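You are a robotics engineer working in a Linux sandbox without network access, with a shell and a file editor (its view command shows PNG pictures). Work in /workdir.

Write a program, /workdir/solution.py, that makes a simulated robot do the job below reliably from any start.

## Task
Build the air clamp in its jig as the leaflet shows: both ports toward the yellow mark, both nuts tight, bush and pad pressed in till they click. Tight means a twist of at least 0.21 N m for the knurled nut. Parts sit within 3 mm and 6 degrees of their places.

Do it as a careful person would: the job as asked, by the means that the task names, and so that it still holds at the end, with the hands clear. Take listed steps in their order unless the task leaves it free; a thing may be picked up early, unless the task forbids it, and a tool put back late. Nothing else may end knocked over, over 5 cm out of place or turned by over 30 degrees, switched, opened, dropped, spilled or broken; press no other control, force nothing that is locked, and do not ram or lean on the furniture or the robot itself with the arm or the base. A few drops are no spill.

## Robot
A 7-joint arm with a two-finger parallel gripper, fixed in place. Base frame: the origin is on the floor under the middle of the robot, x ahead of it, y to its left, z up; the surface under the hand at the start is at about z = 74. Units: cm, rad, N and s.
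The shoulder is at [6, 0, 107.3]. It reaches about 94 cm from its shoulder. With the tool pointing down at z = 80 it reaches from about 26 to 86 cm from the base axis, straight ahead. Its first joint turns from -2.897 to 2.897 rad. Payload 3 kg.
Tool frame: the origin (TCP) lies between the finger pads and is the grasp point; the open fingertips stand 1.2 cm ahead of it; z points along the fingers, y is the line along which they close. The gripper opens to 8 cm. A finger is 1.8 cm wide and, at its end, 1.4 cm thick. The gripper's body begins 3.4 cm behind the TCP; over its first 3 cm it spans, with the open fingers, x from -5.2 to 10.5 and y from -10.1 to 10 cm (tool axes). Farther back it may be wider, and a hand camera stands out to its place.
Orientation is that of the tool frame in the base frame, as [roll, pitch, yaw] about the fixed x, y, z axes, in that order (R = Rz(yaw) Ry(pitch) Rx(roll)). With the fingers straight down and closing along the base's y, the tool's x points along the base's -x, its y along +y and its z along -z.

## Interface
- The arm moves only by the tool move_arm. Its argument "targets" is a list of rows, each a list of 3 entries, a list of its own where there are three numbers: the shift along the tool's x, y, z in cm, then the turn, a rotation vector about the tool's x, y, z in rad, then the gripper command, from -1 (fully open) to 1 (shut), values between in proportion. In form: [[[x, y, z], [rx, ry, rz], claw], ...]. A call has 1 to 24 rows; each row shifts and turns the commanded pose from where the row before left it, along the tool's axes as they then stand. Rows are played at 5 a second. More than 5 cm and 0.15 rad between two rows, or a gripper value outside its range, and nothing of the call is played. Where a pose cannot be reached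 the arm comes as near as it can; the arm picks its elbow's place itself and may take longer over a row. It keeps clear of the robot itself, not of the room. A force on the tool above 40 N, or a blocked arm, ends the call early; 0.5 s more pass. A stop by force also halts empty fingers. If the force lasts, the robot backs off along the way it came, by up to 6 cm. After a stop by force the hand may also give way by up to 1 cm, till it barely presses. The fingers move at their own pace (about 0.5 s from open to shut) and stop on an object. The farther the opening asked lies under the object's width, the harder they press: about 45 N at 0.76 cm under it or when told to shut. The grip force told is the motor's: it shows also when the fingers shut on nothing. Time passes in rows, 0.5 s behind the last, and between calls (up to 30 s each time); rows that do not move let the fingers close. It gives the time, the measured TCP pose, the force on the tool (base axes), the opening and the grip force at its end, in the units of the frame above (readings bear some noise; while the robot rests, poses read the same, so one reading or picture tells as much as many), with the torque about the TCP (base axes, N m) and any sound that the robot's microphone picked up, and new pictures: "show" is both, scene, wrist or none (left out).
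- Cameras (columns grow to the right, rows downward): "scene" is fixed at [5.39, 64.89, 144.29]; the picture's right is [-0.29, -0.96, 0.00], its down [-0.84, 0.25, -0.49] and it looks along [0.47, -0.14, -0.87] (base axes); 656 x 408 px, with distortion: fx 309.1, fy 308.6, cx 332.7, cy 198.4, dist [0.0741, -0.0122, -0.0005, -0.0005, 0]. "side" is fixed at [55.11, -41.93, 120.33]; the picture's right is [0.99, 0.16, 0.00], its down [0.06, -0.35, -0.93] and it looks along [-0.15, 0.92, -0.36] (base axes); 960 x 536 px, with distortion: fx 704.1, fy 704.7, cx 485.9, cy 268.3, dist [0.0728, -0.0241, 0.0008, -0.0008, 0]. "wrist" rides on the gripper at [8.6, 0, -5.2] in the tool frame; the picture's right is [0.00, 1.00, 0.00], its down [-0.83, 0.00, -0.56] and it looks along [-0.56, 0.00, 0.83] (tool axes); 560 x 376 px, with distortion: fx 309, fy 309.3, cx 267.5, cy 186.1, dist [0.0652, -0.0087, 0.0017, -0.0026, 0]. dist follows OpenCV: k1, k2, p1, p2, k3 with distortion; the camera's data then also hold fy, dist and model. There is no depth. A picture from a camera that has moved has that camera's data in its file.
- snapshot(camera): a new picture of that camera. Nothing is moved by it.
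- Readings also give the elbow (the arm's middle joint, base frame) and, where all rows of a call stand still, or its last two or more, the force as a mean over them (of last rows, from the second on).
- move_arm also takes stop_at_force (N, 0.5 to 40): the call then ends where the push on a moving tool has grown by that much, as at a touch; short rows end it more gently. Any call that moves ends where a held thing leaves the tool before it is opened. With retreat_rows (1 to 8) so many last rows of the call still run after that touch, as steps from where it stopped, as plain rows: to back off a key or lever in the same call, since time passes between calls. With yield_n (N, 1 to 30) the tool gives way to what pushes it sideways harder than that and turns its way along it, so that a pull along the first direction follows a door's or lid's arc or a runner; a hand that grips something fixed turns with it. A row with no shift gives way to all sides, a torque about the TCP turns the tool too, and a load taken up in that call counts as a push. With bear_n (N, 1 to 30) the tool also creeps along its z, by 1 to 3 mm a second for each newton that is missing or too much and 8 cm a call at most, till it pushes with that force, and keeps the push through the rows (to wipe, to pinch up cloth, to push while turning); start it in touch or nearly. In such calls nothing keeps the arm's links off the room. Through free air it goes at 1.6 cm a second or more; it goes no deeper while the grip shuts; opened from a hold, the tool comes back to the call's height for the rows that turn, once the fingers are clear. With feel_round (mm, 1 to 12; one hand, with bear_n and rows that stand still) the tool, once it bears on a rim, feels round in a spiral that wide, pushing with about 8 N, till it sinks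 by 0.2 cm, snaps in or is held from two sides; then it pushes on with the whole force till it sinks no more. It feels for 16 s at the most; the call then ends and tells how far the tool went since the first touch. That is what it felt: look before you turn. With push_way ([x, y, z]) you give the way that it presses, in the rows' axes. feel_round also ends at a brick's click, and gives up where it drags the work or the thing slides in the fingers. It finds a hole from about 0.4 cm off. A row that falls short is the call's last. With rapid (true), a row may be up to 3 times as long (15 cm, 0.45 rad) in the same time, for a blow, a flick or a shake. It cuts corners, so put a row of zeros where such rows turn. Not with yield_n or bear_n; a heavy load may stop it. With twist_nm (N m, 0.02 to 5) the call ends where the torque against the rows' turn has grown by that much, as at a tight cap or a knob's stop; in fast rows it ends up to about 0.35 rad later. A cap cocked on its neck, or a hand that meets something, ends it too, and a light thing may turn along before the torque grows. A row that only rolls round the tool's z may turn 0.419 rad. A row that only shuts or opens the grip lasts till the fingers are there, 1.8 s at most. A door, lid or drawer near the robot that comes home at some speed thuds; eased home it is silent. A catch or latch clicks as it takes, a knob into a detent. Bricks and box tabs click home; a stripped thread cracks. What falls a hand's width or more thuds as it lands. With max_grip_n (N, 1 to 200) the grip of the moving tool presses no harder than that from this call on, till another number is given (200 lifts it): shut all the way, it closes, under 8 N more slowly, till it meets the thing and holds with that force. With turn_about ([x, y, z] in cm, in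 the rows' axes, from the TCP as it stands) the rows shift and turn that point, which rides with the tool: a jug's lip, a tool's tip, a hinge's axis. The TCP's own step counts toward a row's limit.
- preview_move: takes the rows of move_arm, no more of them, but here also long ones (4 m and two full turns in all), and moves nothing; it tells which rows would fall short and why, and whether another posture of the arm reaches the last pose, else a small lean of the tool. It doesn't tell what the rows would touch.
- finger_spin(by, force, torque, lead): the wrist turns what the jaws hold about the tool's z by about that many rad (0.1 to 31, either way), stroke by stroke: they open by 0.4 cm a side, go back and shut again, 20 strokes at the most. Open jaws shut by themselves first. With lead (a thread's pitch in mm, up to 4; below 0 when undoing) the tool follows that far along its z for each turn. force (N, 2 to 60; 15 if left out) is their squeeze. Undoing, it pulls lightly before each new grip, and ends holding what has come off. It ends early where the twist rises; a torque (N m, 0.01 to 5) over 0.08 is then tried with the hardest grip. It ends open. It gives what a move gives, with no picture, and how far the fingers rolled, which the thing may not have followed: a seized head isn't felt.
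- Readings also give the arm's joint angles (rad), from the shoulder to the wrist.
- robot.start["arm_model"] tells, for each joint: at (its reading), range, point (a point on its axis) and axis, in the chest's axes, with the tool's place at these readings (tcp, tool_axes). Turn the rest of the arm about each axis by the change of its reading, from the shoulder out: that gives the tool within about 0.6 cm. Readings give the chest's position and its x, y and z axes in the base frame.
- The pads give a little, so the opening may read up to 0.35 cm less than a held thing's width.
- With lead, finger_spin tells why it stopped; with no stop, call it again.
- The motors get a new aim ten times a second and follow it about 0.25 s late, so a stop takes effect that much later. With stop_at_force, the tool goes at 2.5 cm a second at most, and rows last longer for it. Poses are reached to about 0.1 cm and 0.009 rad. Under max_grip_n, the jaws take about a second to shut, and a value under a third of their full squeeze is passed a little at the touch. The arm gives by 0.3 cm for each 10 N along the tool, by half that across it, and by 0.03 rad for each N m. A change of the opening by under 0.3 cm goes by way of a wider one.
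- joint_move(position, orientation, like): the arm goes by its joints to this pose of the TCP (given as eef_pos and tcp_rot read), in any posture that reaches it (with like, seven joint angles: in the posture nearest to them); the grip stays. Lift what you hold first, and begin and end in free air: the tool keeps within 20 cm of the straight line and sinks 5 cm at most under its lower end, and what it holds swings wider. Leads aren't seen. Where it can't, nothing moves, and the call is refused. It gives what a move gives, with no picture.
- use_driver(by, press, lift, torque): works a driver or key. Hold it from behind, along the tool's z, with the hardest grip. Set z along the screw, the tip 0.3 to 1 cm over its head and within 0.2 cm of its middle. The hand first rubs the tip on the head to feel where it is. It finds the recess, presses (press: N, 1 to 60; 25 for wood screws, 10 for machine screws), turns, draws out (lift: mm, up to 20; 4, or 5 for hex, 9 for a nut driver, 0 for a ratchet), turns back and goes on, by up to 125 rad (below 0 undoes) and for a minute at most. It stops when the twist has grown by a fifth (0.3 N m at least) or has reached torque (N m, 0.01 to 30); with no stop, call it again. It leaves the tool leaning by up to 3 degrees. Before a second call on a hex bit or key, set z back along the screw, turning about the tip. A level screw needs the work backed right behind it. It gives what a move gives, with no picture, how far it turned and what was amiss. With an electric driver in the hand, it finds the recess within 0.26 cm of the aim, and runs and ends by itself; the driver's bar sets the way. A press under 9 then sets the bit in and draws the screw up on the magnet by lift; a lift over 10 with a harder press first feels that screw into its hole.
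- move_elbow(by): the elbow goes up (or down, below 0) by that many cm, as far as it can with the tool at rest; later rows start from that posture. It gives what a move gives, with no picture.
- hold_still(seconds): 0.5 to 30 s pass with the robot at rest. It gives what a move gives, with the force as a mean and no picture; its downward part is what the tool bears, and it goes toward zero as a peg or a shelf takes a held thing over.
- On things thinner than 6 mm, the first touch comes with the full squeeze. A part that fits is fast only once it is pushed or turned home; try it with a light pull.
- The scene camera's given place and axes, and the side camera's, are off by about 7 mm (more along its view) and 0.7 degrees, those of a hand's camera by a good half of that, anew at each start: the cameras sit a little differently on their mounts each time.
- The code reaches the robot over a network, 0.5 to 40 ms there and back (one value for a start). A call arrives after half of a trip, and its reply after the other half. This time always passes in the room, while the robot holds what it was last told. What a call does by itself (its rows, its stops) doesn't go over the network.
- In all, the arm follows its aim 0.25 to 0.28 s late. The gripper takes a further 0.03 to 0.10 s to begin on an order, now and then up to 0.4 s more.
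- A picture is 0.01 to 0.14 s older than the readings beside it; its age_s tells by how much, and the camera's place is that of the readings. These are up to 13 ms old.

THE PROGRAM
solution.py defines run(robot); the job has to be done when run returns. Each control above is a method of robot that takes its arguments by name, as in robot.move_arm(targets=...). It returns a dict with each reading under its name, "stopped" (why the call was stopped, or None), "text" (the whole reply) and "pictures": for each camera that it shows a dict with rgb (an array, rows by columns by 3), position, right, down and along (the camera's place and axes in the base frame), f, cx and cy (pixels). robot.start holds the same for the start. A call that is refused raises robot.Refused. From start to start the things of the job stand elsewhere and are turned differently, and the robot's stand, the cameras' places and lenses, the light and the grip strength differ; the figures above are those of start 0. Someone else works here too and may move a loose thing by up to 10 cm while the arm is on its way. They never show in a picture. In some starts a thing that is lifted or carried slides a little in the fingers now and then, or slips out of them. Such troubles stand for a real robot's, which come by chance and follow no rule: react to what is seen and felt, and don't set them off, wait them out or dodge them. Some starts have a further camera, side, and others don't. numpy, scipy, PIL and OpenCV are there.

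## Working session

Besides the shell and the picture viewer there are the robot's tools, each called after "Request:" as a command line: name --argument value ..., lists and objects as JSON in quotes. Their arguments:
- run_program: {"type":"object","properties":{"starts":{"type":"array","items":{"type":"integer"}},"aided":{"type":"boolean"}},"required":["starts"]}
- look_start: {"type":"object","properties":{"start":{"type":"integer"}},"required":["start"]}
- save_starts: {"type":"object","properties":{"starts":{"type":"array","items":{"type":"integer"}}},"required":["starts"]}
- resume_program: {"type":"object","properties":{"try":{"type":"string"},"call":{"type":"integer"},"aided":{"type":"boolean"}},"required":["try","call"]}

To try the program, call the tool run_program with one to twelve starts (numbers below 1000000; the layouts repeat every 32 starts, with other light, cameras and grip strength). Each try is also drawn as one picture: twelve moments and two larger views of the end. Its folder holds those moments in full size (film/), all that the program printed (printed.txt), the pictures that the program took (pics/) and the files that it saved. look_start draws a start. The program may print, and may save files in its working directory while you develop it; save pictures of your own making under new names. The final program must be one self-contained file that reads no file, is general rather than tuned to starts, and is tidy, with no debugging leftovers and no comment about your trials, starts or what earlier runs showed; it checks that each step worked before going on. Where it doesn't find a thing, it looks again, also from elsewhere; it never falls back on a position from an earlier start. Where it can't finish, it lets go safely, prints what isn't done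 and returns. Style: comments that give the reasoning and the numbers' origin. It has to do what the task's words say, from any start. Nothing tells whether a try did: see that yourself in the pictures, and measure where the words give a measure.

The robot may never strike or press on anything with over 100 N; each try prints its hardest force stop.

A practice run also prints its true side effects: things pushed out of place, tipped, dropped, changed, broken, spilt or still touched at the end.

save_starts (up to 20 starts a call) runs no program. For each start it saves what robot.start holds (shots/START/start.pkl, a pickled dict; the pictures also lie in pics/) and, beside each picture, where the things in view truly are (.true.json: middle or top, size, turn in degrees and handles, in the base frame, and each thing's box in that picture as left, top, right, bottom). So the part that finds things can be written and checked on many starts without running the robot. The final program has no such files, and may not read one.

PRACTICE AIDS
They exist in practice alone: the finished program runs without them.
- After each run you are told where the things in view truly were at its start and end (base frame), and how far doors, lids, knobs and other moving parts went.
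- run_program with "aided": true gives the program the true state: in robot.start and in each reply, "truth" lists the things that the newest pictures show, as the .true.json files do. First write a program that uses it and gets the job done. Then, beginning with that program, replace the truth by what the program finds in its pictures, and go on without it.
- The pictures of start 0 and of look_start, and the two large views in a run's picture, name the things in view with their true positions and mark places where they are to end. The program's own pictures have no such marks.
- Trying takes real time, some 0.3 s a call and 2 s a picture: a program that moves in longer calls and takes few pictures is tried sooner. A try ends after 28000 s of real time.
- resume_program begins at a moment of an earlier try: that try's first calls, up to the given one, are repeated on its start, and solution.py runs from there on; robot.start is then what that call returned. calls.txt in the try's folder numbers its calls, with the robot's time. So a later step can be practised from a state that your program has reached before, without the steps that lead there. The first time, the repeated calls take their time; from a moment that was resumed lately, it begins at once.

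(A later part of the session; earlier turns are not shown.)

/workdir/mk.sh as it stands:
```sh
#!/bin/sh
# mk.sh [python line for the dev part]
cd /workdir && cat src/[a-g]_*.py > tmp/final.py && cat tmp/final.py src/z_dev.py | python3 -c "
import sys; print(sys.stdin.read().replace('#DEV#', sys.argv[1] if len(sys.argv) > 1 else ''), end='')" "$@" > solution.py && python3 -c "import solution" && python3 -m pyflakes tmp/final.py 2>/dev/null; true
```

```bash
cd /workdir; cat src/a_geometry.py | head -150; cat src/c_arm.py
```

```text
"""Builds the air clamp in its jig, in the leaflet's order.

Everything is located with the wrist camera, by fitting the parts' outlines to its pictures. The
camera's mounting error is first calibrated on the jig. Each part is looked at before it is
gripped, measured again in the fingers, lowered by feel and checked once it is let go.
Units: cm, rad, N. Part sizes were measured in calibrated close-ups of the parts.
"""
import re
from contextlib import suppress
from functools import cached_property, partial
from itertools import chain, islice, product

import cv2
import numpy as np
from scipy.spatial.transform import Rotation

UP = np.array([0.0, 0.0, 1.0])
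BENCH_Z = 74.0                               # given; refined by the calibration
SHOULDER = np.array([6.0, 0.0, 107.3])       # given
TIP, PAD_HALF, PALM = 1.2, 0.9, 3.4          # given: fingertips ahead, half a finger, body behind


class Trouble(Exception):
    """The job cannot go on."""


class Mishap(Trouble):
    """A step went wrong in a way that a fresh look and another try may mend."""


# ------------------------------------------------------------------------------------ geometry

def rotation(vector):
    return Rotation.from_rotvec(vector).as_matrix()


def turn_z(angle):
    c, s = np.cos(angle), np.sin(angle)
    return np.array([[c, -s, 0.0], [s, c, 0.0], [0.0, 0.0, 1.0]])


def wrap(angle):
    return (angle + np.pi) % (2 * np.pi) - np.pi


def polar(angle, radius=1.0):
    return np.array([radius * np.cos(angle), radius * np.sin(angle), 0.0])


def unit(vectors):
    return vectors / np.linalg.norm(vectors, axis=-1, keepdims=True)


def bearing(point):
    """Direction of a point as seen from the shoulder."""
    return np.arctan2(point[1] - SHOULDER[1], point[0] - SHOULDER[0])


def apart(a, b):
    """Horizontal distance."""
    return float(np.hypot(a[0] - b[0], a[1] - b[1]))


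class Pose:
    """A rigid transform: place p and axes R (as columns)."""

    def __init__(self, p=(0.0, 0.0, 0.0), R=np.eye(3)):
        self.p, self.R = np.array(p, float), np.array(R, float)

    def __matmul__(self, other):
        return Pose(self.apply(other.p), self.R @ other.R)

    def inverse(self):
        return Pose(-self.p @ self.R, self.R.T)

    def apply(self, points):
        return np.asarray(points, float) @ self.R.T + self.p

    def local(self, points):
        return (np.asarray(points, float) - self.p) @ self.R

    def shifted(self, by):
        return Pose(self.p + by, self.R)

    def nudged(self, twist):
        """Shifted by twist[:3] and turned about its own origin by twist[3:], in the outer axes."""
        return Pose(self.p + twist[:3], rotation(twist[3:]) @ self.R)

    def resembles(self, other):
        """Within 1.5 cm and 0.25 rad: too like it to fare any better."""
        turn = Rotation.from_matrix(self.R @ other.R.T).magnitude()
        return np.linalg.norm(self.p - other.p) < 1.5 and turn < 0.25

    @property
    def yaw(self):
        return np.arctan2(self.R[1, 0], self.R[0, 0])

    @property
    def tilt(self):
        return np.arccos(np.clip(self.R[2, 2], -1.0, 1.0))


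def standing(x, y, z, yaw=0.0):
    return Pose((x, y, z), turn_z(yaw))


def tool_axes(heading, lean=0.0):
    """Fingers down with the camera looking toward `heading`; `lean` tips them that way too."""
    return turn_z(heading) @ rotation([0.0, -lean, 0.0]) @ np.diag([-1.0, 1.0, -1.0])


def heading_of(R):
    return np.arctan2(-R[0, 1], R[1, 1])


# -------------------------------------------------------------------------------------- shapes

class Shape:
    """A rigid thing made of upright tubes and boxes, with the edges that a picture shows of it.

    tubes: (x, y, bore radius, radius, z0, z1, chamfer); boxes: (x0, x1, y0, y1, z0, z1).
    dark_boxes show their outline only; of blank_boxes no edge is used.
    circles (x, y, z, radius) and marks are further level edges.
    """

    def __init__(self, tubes=(), boxes=(), dark_boxes=(), blank_boxes=(), circles=(), marks=(),
                 spacing=0.25):
        self.tubes = np.array(tubes, float).reshape(-1, 7)
        self.boxes = np.array([*boxes, *dark_boxes, *blank_boxes], float).reshape(-1, 6)
        self.spacing = spacing
        curves = [self._line(a, b) for a, b in marks]
        curves += [self._circle(*circle) for circle in circles]
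        self._rims = [(*self._circle(x, y, z, r), facing, end, chamfer)
                      for x, y, bore, radius, z0, z1, chamfer in self.tubes
                      for z, end in ((z0, -1), (z1, 1)) for r, facing in ((radius, 1), (bore, -1)) if r]
        for box in boxes:
            curves += [self._line(a, b) for a, b, _, _ in self._box_edges(box)]
        self._fixed = curves
        self._dark = [(self._line(a, b), a, n, m)
                      for box in dark_boxes for a, b, n, m in self._box_edges(box)]
        corners = [(x + s * r, y + s * r, z) for x, y, _, r, z0, z1, _ in self.tubes
                   for s, z in ((-1, z0), (1, z1))]
        corners += [tuple(box[k::2]) for box in self.boxes for k in (0, 1)]
        corners += [end for mark in marks for end in mark]
        self.low, self.high = np.min(corners, axis=0), np.max(corners, axis=0)
        self.middle = (self.low + self.high) / 2
        self.reach = np.linalg.norm(self.high - self.low) / 2

    def _line(self, a, b):
        a, b = np.array(a, float), np.array(b, float)


# ----------------------------------------------------------------------------------------- arm

HEADING_RANGE = (-1.55, 3.3)    # heading less bearing that keeps joint 7 well within its range
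SWIVEL = 0.5                    # of a raised elbow, either way about the line from shoulder to hand
SETTLE = 3                      # resting rows: the arm lags 0.3 s and a picture is 0.14 s old


def wrist_point(tool):
    """Where joints 5 and 6 meet: 20.7 behind the TCP and 8.8 toward the robot (from arm_model)."""
    z = tool.R[:, 2]
    outward = np.cross(polar(bearing(tool.p) + np.pi / 2), z)
    return tool.p - 20.7 * z + 8.8 * unit(outward)


def forearm_spheres(tool):
    """Middles of spheres that cover wrist and forearm, for each place that the elbow may take.

    The wrist lies on the elbow's side of the tool's axis, and the forearm bulges 8.2 along joint 6.
    The forearm's axis starts about 40.7 from the shoulder and 45 from the hand's hub (arm_model).
    """
    z = tool.R[:, 2]
    hub = tool.p - 20.7 * z
    span, out = np.linalg.norm(hub - SHOULDER), unit(hub - SHOULDER)
    along, side = (span ** 2 + 40.7 ** 2 - 45.0 ** 2) / (2 * span), unit(np.cross(UP, out))
    # With the hand turned half round and pointing out, joint 5 is at its end and the elbow gives way.
    widest = 1.5 if twist_of(tool) > np.pi and pointing(tool)[0] > 0.6 else SWIVEL
    swivels = np.arange(SWIVEL, -widest - 0.01, -0.25)
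    aside = np.outer(np.cos(swivels), np.cross(out, side)) + np.outer(np.sin(swivels), side)
    elbows = SHOULDER + along * out + np.sqrt(max(40.7 ** 2 - along ** 2, 25.0)) * aside
    # An elbow about in line with the hand lets the wrist stay on the robot's side.
    pins = np.cross(z, elbows - hub)
    pins = unit(np.where(np.linalg.norm(pins, axis=1, keepdims=True) < 8.8, side, pins))
    wrists = hub + 8.8 * np.cross(pins, z)
    back = unit(elbows - wrists)
    return np.vstack([hub, wrists, wrists + 8.2 * pins, wrists + 6.0 * pins + 11.0 * back, wrists + 22.0 * back])


def stretch(tool):
    """Shoulder to wrist; 71.9 with the arm straight (from arm_model)."""
    return float(np.linalg.norm(wrist_point(tool) - SHOULDER))


def pointing(tool):
    """The way that the fingers point: away from the shoulder, to the left of that, and up."""
    return turn_z(bearing(tool.p)).T @ tool.R[:, 2]


def twist_of(tool):
    """The heading relative to the bearing, on the branch that joint 7 allows."""
    middle = sum(HEADING_RANGE) / 2
    return middle + wrap(heading_of(tool.R) - bearing(tool.p) - middle)


class Arm:
    """Moves the tool to poses in the base frame. `aim` is the commanded pose, `tool` the measured."""

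    def __init__(self, robot):
        self.robot, self.reading = robot, robot.start
        self.mount = Mount(robot.start)
        self.aim, self.claw = self.tool, -1.0
        self.sounds = []
        self.stuck = False                           # a row has fallen short since the last unwinding

    @property
    def tool(self):
        return tool_pose(self.reading)

    @property
    def opening(self):
        return self.reading["opening"]

    @property
    def clicked(self):
        """Whether the last sound of a press fit was that of its going home."""
        return bool(self.sounds) and self.sounds[-1] != "pop"

    @property
    def leaning(self):
        """Whether a link of the arm touched something in the last call."""
        return "leant on" in self.reading.get("text", "")

    @property
    def flipped(self):
        """Whether joint 5 has turned the wrist over, as it does for a hand that points far out."""
        return abs(self.reading["joint angles"][4]) > np.pi / 2

    def play(self, poses, look=False, rest=0, **options):
        """Runs through the poses, a row each. Returns why it stopped early, or None."""
        poses = list(poses)
        poses += [poses[-1] if poses else self.aim] * max(rest, SETTLE * look)
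        while poses:
            rows, first = [], self.aim
            for pose in poses[:24]:
                step = self.aim.inverse() @ pose
                rows.append([step.p.tolist(), Rotation.from_matrix(step.R).as_rotvec().tolist(), self.claw])
                self.aim = Pose(pose.p, Rotation.from_matrix(pose.R).as_matrix())
            poses = poses[24:]
            if look and not poses:
                options["show"] = "wrist"
            self.reading = self.robot.move_arm(targets=rows, **options)
            heard = "".join(re.findall(r"heard:.*", self.reading["text"]))
            self.sounds += re.findall(r"snap|click|pop", heard)
            stopped, way = self.reading["stopped"], self.aim.p - first.p
            if "out of reach" in self.reading["text"]:
                stopped, self.stuck = stopped or "out of reach", True
            if stopped and "row's line" in stopped and way.any():      # the robot tells where its aim is now
                self.aim = Pose(first.p + way * ((self.tool.p - first.p) @ way) / (way @ way), self.aim.R)
            elif stopped:
                self.aim = self.tool
            if stopped:
                return stopped
        return None

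    def reckon(self):
        """Rows are relative, so `aim` drifts on long ways. At rest in free air it is drawn to the tool."""
        turn = Rotation.from_matrix(self.tool.R @ self.aim.R.T).as_rotvec()
        self.aim = self.aim.nudged(np.r_[0.7 * (self.tool.p - self.aim.p), 0.4 * turn])

    def raise_elbow(self):
        """The elbow stays where the last swing left it, maybe far out to a side; it belongs on top."""
        side = polar(bearing(self.tool.apply((0, 0, -20.7))) + np.pi / 2)
        if abs((self.reading["elbow"] - SHOULDER) @ side) > 7.0:     # 0.3 rad of swivel
            self.reading = self.robot.move_elbow(by=20.0)

    def unwind(self, height):
        """Goes by the joints into the plain posture: fingers down, elbow on top, joints 3 and 5 at zero."""
        direction = float(bearing(self.tool.p))
        for radius in (50.0, 58.0, 43.0):            # it may find no way to one of these
            with suppress(self.robot.Refused):
                self.reading = self.robot.joint_move(
                    position=(SHOULDER * (1, 1, 0) + polar(direction, radius) + UP * height).tolist(),
                    orientation=Rotation.from_matrix(tool_axes(direction)).as_euler("xyz").tolist(),
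                    like=[direction, 0.0, 0.0, 2.2, 0.0, 1.2, 0.0])
                break
        self.aim, self.stuck = self.tool, False

    def line(self, goal, step=3.0, start=None):
        """Poses along the straight way to the goal; rows stay within 5 cm and 0.15 rad."""
        start = start or self.aim
        turn = Rotation.from_matrix(goal.R @ start.R.T).as_rotvec()
        count = int(max(np.linalg.norm(goal.p - start.p) / step, np.linalg.norm(turn) / 0.12)) + 1
        return [start.nudged(np.r_[goal.p - start.p, turn] * k / count) for k in range(1, count + 1)]

    def swing(self, goal, start=None):
        """Poses round the shoulder to the goal, with the hand turning the way joint 7 can."""
        ends = []
        for pose in (start or self.aim, goal):
            lean = Rotation.from_matrix(tool_axes(heading_of(pose.R)).T @ pose.R).as_rotvec()
            ends.append(np.r_[bearing(pose.p), apart(pose.p, SHOULDER), pose.p[2], twist_of(pose), lean])
        a, b = ends
        way = np.hypot(np.linalg.norm(b[1:3] - a[1:3]), (b[0] - a[0]) * max(a[1], b[1]))
        turn = np.hypot(b[0] + b[3] - a[0] - a[3], np.linalg.norm(b[4:] - a[4:]))
        count = int(1.25 * max(way / 4.2, turn / 0.135)) + 1
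        poses = []
        for k in range(1, count + 1):
            share = k / count
            s = a + (b - a) * (share - 0.2 * np.sin(2 * np.pi * share) / (2 * np.pi))   # eased ends
            place = SHOULDER * (1, 1, 0) + polar(s[0], s[1]) + UP * s[2]
            poses.append(Pose(place, tool_axes(s[0] + s[3]) @ rotation(s[4:])))
        return poses

    def view(self, held=None):
        """A picture from where the arm rests, taken with the last move if that asked for one."""
        if "wrist" not in self.reading["pictures"] or self.reading["stopped"]:
            self.play([], look=True)
        return View(self.reading, self.mount, held)

    def set_opening(self, opening):
        """Takes effect with the next rows."""
        self.claw = float(np.clip(1.0 - opening / 4.0, -1.0, 1.0))

    def feel(self, goal, force, speed=2.5, **options):
        """Goes straight to the goal at `speed` cm/s; True if a touch of `force` ended that early.

        The last 5 mm go at 0.8 cm/s at most, so that a touch there is a soft one.
        """
        way = goal.p - self.aim.p
        poses = self.line(goal, min(speed, 0.8) / 5)
        if np.linalg.norm(way) > 0.7:
            near = goal.shifted(-0.5 * way / np.linalg.norm(way))
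            poses = self.line(near, speed / 5) + self.line(goal, min(speed, 0.8) / 5, near)
        return bool(self.play(poses, stop_at_force=force, **options))

    def roll(self, angle, step=0.4, **options):
        """Turns about the tool's z; positive is the way a nut goes on. Such rows may turn 0.419 rad."""
        count, start = int(abs(angle) / step) + 1, self.aim
        return self.play([start @ standing(0, 0, 0, angle * k / count) for k in range(1, count + 1)], **options)

    def trim(self, miss, within):
        """Friction leaves the arm up to 1 mm off its aim; the aim is set off till `miss()` is small."""
        for _ in range(5):
            if np.linalg.norm(miss()) < within or self.leaning:
                return
            self.play(self.line(self.aim.shifted(0.7 * miss())), rest=2)
```

```bash
cd /workdir; ./mk.sh; cp tmp/final.py solution.py; python3 - <<'E'
import ast,re,collections
s=open('solution.py').read(); t=ast.parse(s)
words=collections.Counter(re.findall(r'[A-Za-z_]\w*',re.sub(r'#.*','',s)))
names=set()
for n in ast.walk(t):
    if isinstance(n,(ast.FunctionDef,ast.ClassDef)): names.add(n.name)
    if isinstance(n,ast.Name) and isinstance(n.ctx,ast.Store): names.add(n.id)
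    if isinstance(n,ast.Attribute) and isinstance(n.ctx,ast.Store): names.add(n.attr)
    if isinstance(n,ast.alias): names.add(n.asname or n.name)
    if isinstance(n,ast.arg): names.add(n.arg)
print('once:',[n for n in names if words[n]<2])
for f in ast.walk(t):
    if isinstance(f,ast.FunctionDef):
        st={n.id for n in ast.walk(f) if isinstance(n,ast.Name) and isinstance(n.ctx,ast.Store)}|{a.arg for a in f.args.args}
        ld={n.id for n in ast.walk(f) if isinstance(n,ast.Name) and isinstance(n.ctx,ast.Load)}
        u=st-ld-{'_','self'}
        if u: print(f.name,u)
E
grep -n -i "trial\|\bstart [0-9]\|earlier\|debug\|DEV\|open(\|pickle\|truth\|\bruns\? \|todo" solution.py; wc -l solution.py; df -h /workdir | tail -1
```

```text
once: ['__matmul__']
615:    def trial(guess):
624:    best = trial(part.pose)
628:            best = max(best, *map(trial, guesses), key=lambda entry: entry[0])
741:    """Whether a guess runs through a known part: then it has been fitted to that part's edges."""
969:        """Runs through the poses, a row each. Returns why it stopped early, or None."""
1879:SHORT = 0.08                    # a nut is first run down to this gap: twice the error of its height
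2007:        """Starts the held nut on its thread and runs it down to just short of the washer."""
2031:            raise Trouble("a nut does not run down")
2197 solution.py
/dev/vda        252G  6.9G   75G   9% /
```

```bash
cd /workdir; sed -n 150,344p src/a_geometry.py; cat src/d_room.py
```

```text
        a, b = np.array(a, float), np.array(b, float)
        length = np.linalg.norm(b - a)
        count = max(2, int(length / (1.6 * self.spacing)))
        share = (np.arange(count)[:, None] + 1.0) / (count + 1)
        return a + share * (b - a), np.tile((b - a) / length, (count, 1))

    def _circle(self, x, y, z, radius):
        count = int(np.clip(2 * np.pi * radius / self.spacing, 14, 44))
        a = np.linspace(0, 2 * np.pi, count, endpoint=False)
        return (np.c_[x + radius * np.cos(a), y + radius * np.sin(a), np.full(count, z)],
                np.c_[-np.sin(a), np.cos(a), np.zeros(count)])

    @staticmethod
    def _box_edges(box):
        """Each edge of some length, with the normals of the two faces that meet in it."""
        span, axes = np.reshape(box, (3, 2)).astype(float), np.eye(3)
        for k in range(3):
            if span[k, 1] - span[k, 0] < 0.95:
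                continue
            i, j = (k + 1) % 3, (k + 2) % 3
            for u in (0, 1):
                for v in (0, 1):
                    base = axes[i] * span[i, u] + axes[j] * span[j, v]
                    yield (base + axes[k] * span[k, 0], base + axes[k] * span[k, 1],
                           axes[i] * (2 * u - 1), axes[j] * (2 * v - 1))

    def edges(self, eye):
        """Points and tangents of the edges that `eye` sees, all in the shape's own axes."""
        curves = list(self._fixed)
        curves += [line for line, a, n, m in self._dark if ((eye - a) @ n) * ((eye - a) @ m) < 0]
        for corner, tangents, facing, end, chamfer in self._rims:
            # A chamfered rim has two edges. It shows at the one that is its outline, else between them.
            wall = facing * np.cross(tangents, UP)
            to_wall, to_end = ((eye - corner) * wall).sum(1), (eye - corner)[:, 2] * end
            to_chamfer = to_wall + to_end
            share = np.where(to_chamfer * to_end < 0, 1.0, np.where(to_chamfer * to_wall < 0, 0.0, 0.5))[:, None]
            shown = (to_wall > 0) | (to_end > 0)
            curves.append(((corner - chamfer * (share * wall + (1 - share) * end * UP))[shown], tangents[shown]))
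        for x, y, _, radius, z0, z1, chamfer in self.tubes:
            distance = np.hypot(eye[0] - x, eye[1] - y)
            if z1 - z0 > 0.85 and distance > 1.5 * radius:
                toward, off = np.arctan2(eye[1] - y, eye[0] - x), np.arccos(radius / distance)
                for side in (-1, 1):
                    foot = np.array([x, y, 0.0]) + polar(toward + side * off, radius)
                    curves.append(self._line(foot + UP * (z0 + chamfer), foot + UP * (z1 - chamfer)))
        points, tangents = (np.vstack(c) for c in zip(*curves))
        shown = ~self.hides(points, eye, own=True)
        return points[shown], tangents[shown]

    @cached_property
    def spheres(self):
        """The surface as spheres (x, y, z, radius), for keeping the hand clear of it."""
        def spaced(a, b, step=0.6):
            return np.linspace(a, b, int((b - a) / step) + 2)

        found = []
        for x, y, _, radius, z0, z1, _ in self.tubes:
            if radius < 0.7:
                found += [(x, y, z, radius) for z in spaced(z0, z1 - radius / 2, 0.4)]
            else:
                found += [(x + radius * np.cos(a), y + radius * np.sin(a), z, 0.0)
                          for a in spaced(0, 2 * np.pi, 0.6 / radius)[1:] for z in spaced(z0, z1, 1.0)]
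                found.append((x, y, z1, 0.0))
        for x0, x1, y0, y1, z0, z1 in self.boxes:
            found += [(x, y, z1, 0.0) for x in spaced(x0, x1, 0.9) for y in spaced(y0, y1, 0.9)]
        return np.array(found)

    def laid(self, place, R):
        """The pose, turned by R, with its middle over `place` and its lowest point at that height."""
        return Pose([*(place - R @ self.middle)[:2], place[2] + self.depth(R)], R)

    def depth(self, R):
        """How far it reaches below its origin when it is turned by R."""
        corners = [rim[0] for rim in self._rims] + [list(product(*box.reshape(3, 2))) for box in self.boxes]
        return -(np.vstack(corners) @ R[2]).min()

    def hides(self, points, eye, own=False):
        """Which points have this shape between them and the eye.

        For its own edges the shape is taken a little thinner, for other things a little thicker,
        so that no edge is looked for right beside the outline of something in front.
        """
        ray = eye - points
        ray = np.where(np.abs(ray) < 1e-9, 1e-9, ray)
        hidden = np.zeros(len(points), bool)
        for x, y, bore, radius, z0, z1, chamfer in self.tubes:
            grow = -(0.02 + chamfer) if own else 0.12
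            ends = (np.array([[z0 - min(grow, 0)], [z1 + grow]]) - points[:, 2]) / ray[:, 2]
            t0, t1 = np.clip(ends.min(0), 0, 1), np.clip(ends.max(0), 0, 1)
            start, flat = points[:, :2] - (x, y), ray[:, :2]
            nearest = np.clip(-(start * flat).sum(1) / (flat * flat).sum(1), t0, t1)
            r = [np.hypot(*(start + t[:, None] * flat).T) for t in (nearest, t0, t1)]
            hit = (t1 > t0) & (r[0] < radius + grow)
            hidden |= hit & (np.maximum(r[1], r[2]) > bore - grow) if bore else hit
        for box in self.boxes:
            grow = -0.02 if own else 0.12
            a, b = (box[0::2] - grow - points) / ray, (box[1::2] + grow - points) / ray
            hidden |= np.maximum(np.minimum(a, b).max(1), 0) < np.minimum(np.maximum(a, b).min(1), 1)
        return hidden


def outline(x0, x1, y0, y1, z):
    corners = [(x0, y0, z), (x1, y0, z), (x1, y1, z), (x0, y1, z)]
    return [(corners[k], corners[k - 1]) for k in range(4)]


def mirrored(x0, x1, *rest):
    return [(x0, x1, *rest), (-x1, -x0, *rest)]


# A part's origin is the middle of its underside. The ports, and the jig's yellow mark, lie at -y.
TIE = 4.4                                    # tie rods either side of the axis
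PLATE = 1.0                                  # thickness of the jig's plate
BOSS = 0.6                                   # how far the front block's boss reaches into the barrel
SHAPES = {
    "jig": Shape(
        dark_boxes=mirrored(5.6, 6.6, -1.8, 1.8, PLATE, 1.7) + mirrored(2.8, 5.2, 2.6, 3.6, PLATE, 1.7)
        + mirrored(2.8, 5.2, -3.6, -2.6, PLATE, 1.7),
        blank_boxes=[(-9.15, 9.15, -5.75, 4.75, 0, PLATE)],
        marks=outline(-3.0, 3.0, -5.73, -4.2, PLATE) + outline(-9.14, 9.14, -5.74, 4.74, PLATE)),
    "rear block": Shape(
        boxes=[(-5.48, 5.48, -2.48, 2.48, 0, 1.97)], blank_boxes=[(-0.7, 0.7, -4.2, -2.5, 0.4, 1.8)],
        tubes=[(0, 0, 0, 1.95, 1.97, 2.55, 0.12), (0, 0, 0, 0.52, 2.55, 3.2, 0.1),
               (TIE, 0, 0, 0.38, 1.97, 13.2, 0.12), (-TIE, 0, 0, 0.38, 1.97, 13.2, 0.12)]),
    "front block": Shape(
        boxes=[(-5.48, 5.48, -2.48, 2.48, BOSS, 2.58)], blank_boxes=[(-0.7, 0.7, -4.2, -2.5, 0.8, 2.3)],
        tubes=[(0, 0, 0, 1.95, 0, BOSS, 0.12)],
        circles=[(0, 0, 2.58, 1.01), (TIE, 0, 2.58, 0.56), (-TIE, 0, 2.58, 0.56)]),
    "ring": Shape(tubes=[(0, 0, 0.62, 1.5, 0, 0.8, 0.08)], spacing=0.2),
    "barrel": Shape(tubes=[(0, 0, 2.1, 2.35, 0, 8.0, 0.04)]),
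    "piston": Shape(tubes=[(0, 0, 0, 1.95, 0, 1.55, 0.08), (0, 0, 0, 0.58, 1.55, 12.6, 0.16)],
                    circles=[(0, 0, 12.6, 0.42)]),
    "spacer": Shape(tubes=[(0, 0, 0.68, 1.19, 0, 2.0, 0.03)], spacing=0.2),
    "bush": Shape(tubes=[(0, 0, 0, 0.9, 0, 1.37, 0.04), (0, 0, 0.68, 1.3, 1.37, 2.3, 0.05)],
                  circles=[(0, 0, 0, 0.61)], spacing=0.2),
    "washer": Shape(tubes=[(0, 0, 0.48, 1.15, 0, 0.4, 0.04)], spacing=0.15),
    "nut": Shape(tubes=[(0, 0, 0, 0.86, 0, 0.86, 0.09), (0, 0, 0.42, 1.43, 0.86, 1.8, 0.04)],
                 circles=[(0, 0, 0, 0.41)], spacing=0.2),
    "pad": Shape(tubes=[(0, 0, 0, 1.05, 1.3, 2.0, 0.0), (0, 0, 0, 1.29, 0, 1.81, 0.04)],
                 circles=[(0, 0, 0, 0.62)], spacing=0.2),
    "holder": Shape(
        dark_boxes=[(-4.18, 4.18, -1.78, 1.78, 0, 0.78)], blank_boxes=mirrored(1.75, 2.65, -0.45, 0.45, 0.78, 2.3),
        circles=[(2.2, 0, 2.33, 0.38), (-2.2, 0, 2.33, 0.38)]),
}
# The tilts at which a round part can come to rest: one for each side of its profile's convex hull.
FLAT, OVER = np.pi / 2, np.pi
RESTS = {"ring": (0, FLAT), "barrel": (0, FLAT), "piston": (0, 1.69), "spacer": (0, FLAT), "washer": (0, FLAT),
         "bush": (0, 1.28, FLAT, OVER), "nut": (0, 0.98, FLAT, OVER), "pad": (0, FLAT, OVER)}
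ASKEW = 0.15                                 # from this tilt on a part counts as fallen
# The level faces that a dropped part may land on: half length, half width, height.
FACES = {"jig": (9.15, 5.25, PLATE), "rear block": (5.5, 2.5, 1.97), "front block": (5.5, 2.5, 2.58),
         "barrel": (2.9, 2.9, 8.0), "holder": (4.2, 1.8, 0.78)}


def finger_boxes(opening):
    """Both fingers in the tool's axes: the given tip, and the thicker shank behind it."""
    w = opening / 2
    boxes = [(-PAD_HALF, PAD_HALF, w, w + 1.45, -0.7, TIP), (-1.05, 1.05, w + 0.1, w + 2.0, -1.6, -0.7),
             (-1.05, 1.05, w + 0.1, w + 2.65, -PALM, -1.6)]
    return boxes + [(x0, x1, -y1, -y0, z0, z1) for x0, x1, y0, y1, z0, z1 in boxes]


class Part:
    """A thing of the job. Its pose is in the base frame, or in the tool's while it is held."""

    def __init__(self, kind, pose, peg=None):
        self.kind, self.shape, self.pose = kind, SHAPES[kind], pose
        self.held = False
        self.fitted = False                  # built into the clamp
        self.lodged = False                  # lying where no grip gets at it
        self.peg = peg                       # for a washer on the holder: its place along it

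    def world(self, tool):
        return tool @ self.pose if self.held else self.pose

    @property
    def top(self):
        return self.pose.p[2] + self.shape.high[2]

    @property
    def floor(self):
        return self.pose.p[2] - self.shape.depth(self.pose.R)

    @property
    def middle(self):
        return self.pose.apply(self.shape.middle)

    @property
    def azimuth(self):
        """The way that its axis points when it lies."""
        return np.arctan2(self.pose.R[1, 2], self.pose.R[0, 2])

    def spheres(self, pose=None):
        spheres = self.shape.spheres
        return np.c_[(pose or self.pose).apply(spheres[:, :3]), spheres[:, 3]]


# ---------------------------------------------------------------------------------------- room

def open_edges(view, parts, bench_z):
    """A view's edges at bench level, less those of the parts: a block may lie in line with a border."""
    places, normals, lengths = view.edges_on(bench_z)
    shown = view.clear(np.c_[places, np.full(len(places), bench_z + 0.15)], parts)
    return places[shown], normals[shown], lengths[shown]


def find_line(edges, origin, outward):
    """The nearest long straight edge, 12 to 60 cm from the origin in about that direction.

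    Returns a frame on it (y pointing outward) and the edge's points along it, or None.
    """
    (places, normals, lengths), bench_z = edges, origin[2]
    places, bins, best = places - origin[:2], np.arange(12.0, 60.0, 0.2), (0.0, None, None)
    for angle in outward + np.arange(-0.3, 0.3, 0.006):
        normal = polar(angle)[:2]
        aligned = np.abs(normals @ normal) > 0.98
        votes = np.convolve(np.histogram(places[aligned] @ normal, bins, weights=lengths[aligned])[0],
                            (1, 1, 1), "same")
        if votes.max() > best[0]:
            best = votes.max(), angle, bins[np.argmax(votes > 0.6 * votes.max())] + 0.2
    length, angle, distance = best
    if length < 12.0:
        return None
    frame = standing(*(origin + polar(angle, distance))[:2], bench_z, angle - np.pi / 2)
    local = frame.local(np.c_[places + origin[:2], np.full(len(places), bench_z)])
    on_line = (np.abs(local[:, 1]) < 0.4) & (np.abs(normals @ frame.R[:2, 1]) > 0.98)
    return frame, local[on_line, 0]


def sheet(frame, x0, x1, profile, radius):
    """Spheres covering the surface swept by a profile of (y, z) corners from x0 to x1."""
    section = np.vstack([np.linspace(a, b, int(np.hypot(*np.subtract(a, b)) / 1.5) + 2)
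                         for a, b in zip(profile, profile[1:])])
    points = np.array([(x, y, z) for x in np.linspace(x0, x1, int((x1 - x0) / 1.5) + 2) for y, z in section])
    return np.c_[frame.apply(points), np.full(len(points), radius)]


class Room:
    """The bench's borders and what stands on them: the leaflet behind, a cabinet at a side."""
    LEAFLET = (42.0, 19.3, 26.5)             # wide, leaning back, high
    CABINET = (1.7, 25.5)                    # its wall beyond the bench's edge, its top over the bench

    def __init__(self, views, jig, parts):
        self.z, self.borders, obstacles = jig.pose.p[2], [], [np.zeros((0, 4))]
        edges = [np.concatenate(column) for column in zip(*(open_edges(view, parts, self.z) for view in views))]
        for quarter in range(4):
            line = find_line(edges, jig.pose.p, jig.pose.yaw + quarter * np.pi / 2)
            if line is None:
                continue
            frame, along = line
            self.borders.append(frame)
            if quarter == 1:
                obstacles.append(self._leaflet(frame, along))
            elif quarter != 3:
                obstacles += self._cabinet(frame, views)
        self.spheres = np.vstack(obstacles)

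    def _leaflet(self, frame, along):
        """Covers every stretch of the leaflet's width that holds about all of the foot line."""
        width, depth, height = self.LEAFLET
        starts = np.arange(-60.0, 20.0, 0.5)
        held = ((along > starts[:, None]) & (along < starts[:, None] + width)).sum(1)
        likely = starts[held >= 0.98 * held.max()]
        return sheet(frame, likely.min(), likely.max() + width, [(0.0, 0.0), (depth, height)], 0.5)

    def _cabinet(self, frame, views):
        """A cabinet shows as blue just beyond the edge; its drawer handles stand 4 cm proud."""
        gap, height = self.CABINET
        along = np.arange(-45.0, 45.0)
        points = frame.apply(np.c_[along, np.full((len(along), 2), (2.5, 0.0))])
        blue = seen = 0
        for view in views:
            shown = view.clear(points)
            blue, seen = blue + shown * colours(view.sample(view.project(points)))["blue"], seen + shown
        there = along[blue > 0.5 * seen]
        if len(there) < 8:
            return []
        profile = [(gap, 0.0), (gap, height), (gap + 15.0, height)]
        return [sheet(frame, there.min() - 6.0, there.max() + 6.0, profile, 0.7)]

    def hides(self, point, eye):
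        """Whether leaflet or cabinet stand in the line of sight; their spheres lie 1.5 apart."""
        sight = np.linspace(point, eye, 40)[5:, None]
        return np.linalg.norm(sight - self.spheres[:, :3], axis=2).min(initial=99.0) < 1.5

    def inset(self, points):
        """How far inside the nearest border the points lie."""
        return np.min([-border.local(points)[..., 1] for border in self.borders]
                      + [np.full(np.shape(points)[:-1], 99.0)], axis=0)


# The hand in the tool's axes, from the given spans and from side pictures of it.
HAND = np.array([
    (-2.1, 2.1, -10.4, 10.4, -5.0, -PALM), (-2.7, 2.7, -10.4, 10.4, -7.0, -5.0),
    (-3.2, 3.2, -10.4, 10.4, -10.0, -7.0), (-5.2, -2.6, -1.5, 1.5, -7.8, -4.4),          # body, plug
    (7.3, 10.8, -1.3, 1.3, -7.5, -4.2), (3.0, 7.3, -1.3, 1.3, -10.0, -5.5),              # camera, stalk
    (-4.5, 4.5, -4.5, 4.5, -16.0, -10.0), (-3.0, 3.0, -10.0, 11.0, -16.0, -10.0)])       # flange, cable
HAND_CORNERS = np.array([(box[i], box[j], box[k]) for box in HAND for i in (0, 1) for j in (2, 3) for k in (4, 5)])
WRIST_RADIUS = 5.5


def box_gap(boxes, spheres):
    """Least distance between boxes and spheres (x, y, z, radius) in the same axes."""
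    if not len(spheres):
        return np.inf
    boxes = np.asarray(boxes)[:, None]
    out = np.maximum(boxes[..., 0::2] - spheres[:, :3], spheres[:, :3] - boxes[..., 1::2])
    distance = np.linalg.norm(np.maximum(out, 0), axis=2) + np.minimum(out.max(2), 0)
    return float((distance - spheres[:, 3]).min())


def spheres_in(frame, spheres, reach):
    local = np.c_[frame.local(spheres[:, :3]), spheres[:, 3]]
    return local[np.abs(local[:, :3]).max(1) < reach]


def tips_height(tool):
    return tool.apply([(-PAD_HALF, 0, TIP), (PAD_HALF, 0, TIP)])[:, 2].min()


def clearance(tool, opening, spheres, bench_z, own=None):
    """Least gap between hand or wrist and the obstacles. `own` is the part between the fingers."""
    every = spheres if own is None else np.vstack([spheres, own])
    links = forearm_spheres(tool)
    tall = every[every[:, 2] > links[:, 2].min() - WRIST_RADIUS - 3.0]
    if own is not None:     # the grip sets how low the fingertips go; only what is higher is in their way
        spheres = spheres[spheres[:, 2] > tips_height(tool)]
    return min(box_gap(finger_boxes(opening), spheres_in(tool, spheres, 10.0)),
               box_gap(HAND, spheres_in(tool, every, 18.0)),
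               tool.apply(HAND_CORNERS)[:, 2].min() - bench_z,
               links[:, 2].min() - WRIST_RADIUS - bench_z,
               (np.linalg.norm(tall[:, None, :3] - links, axis=2) - tall[:, 3:]).min(initial=99) - WRIST_RADIUS)
```

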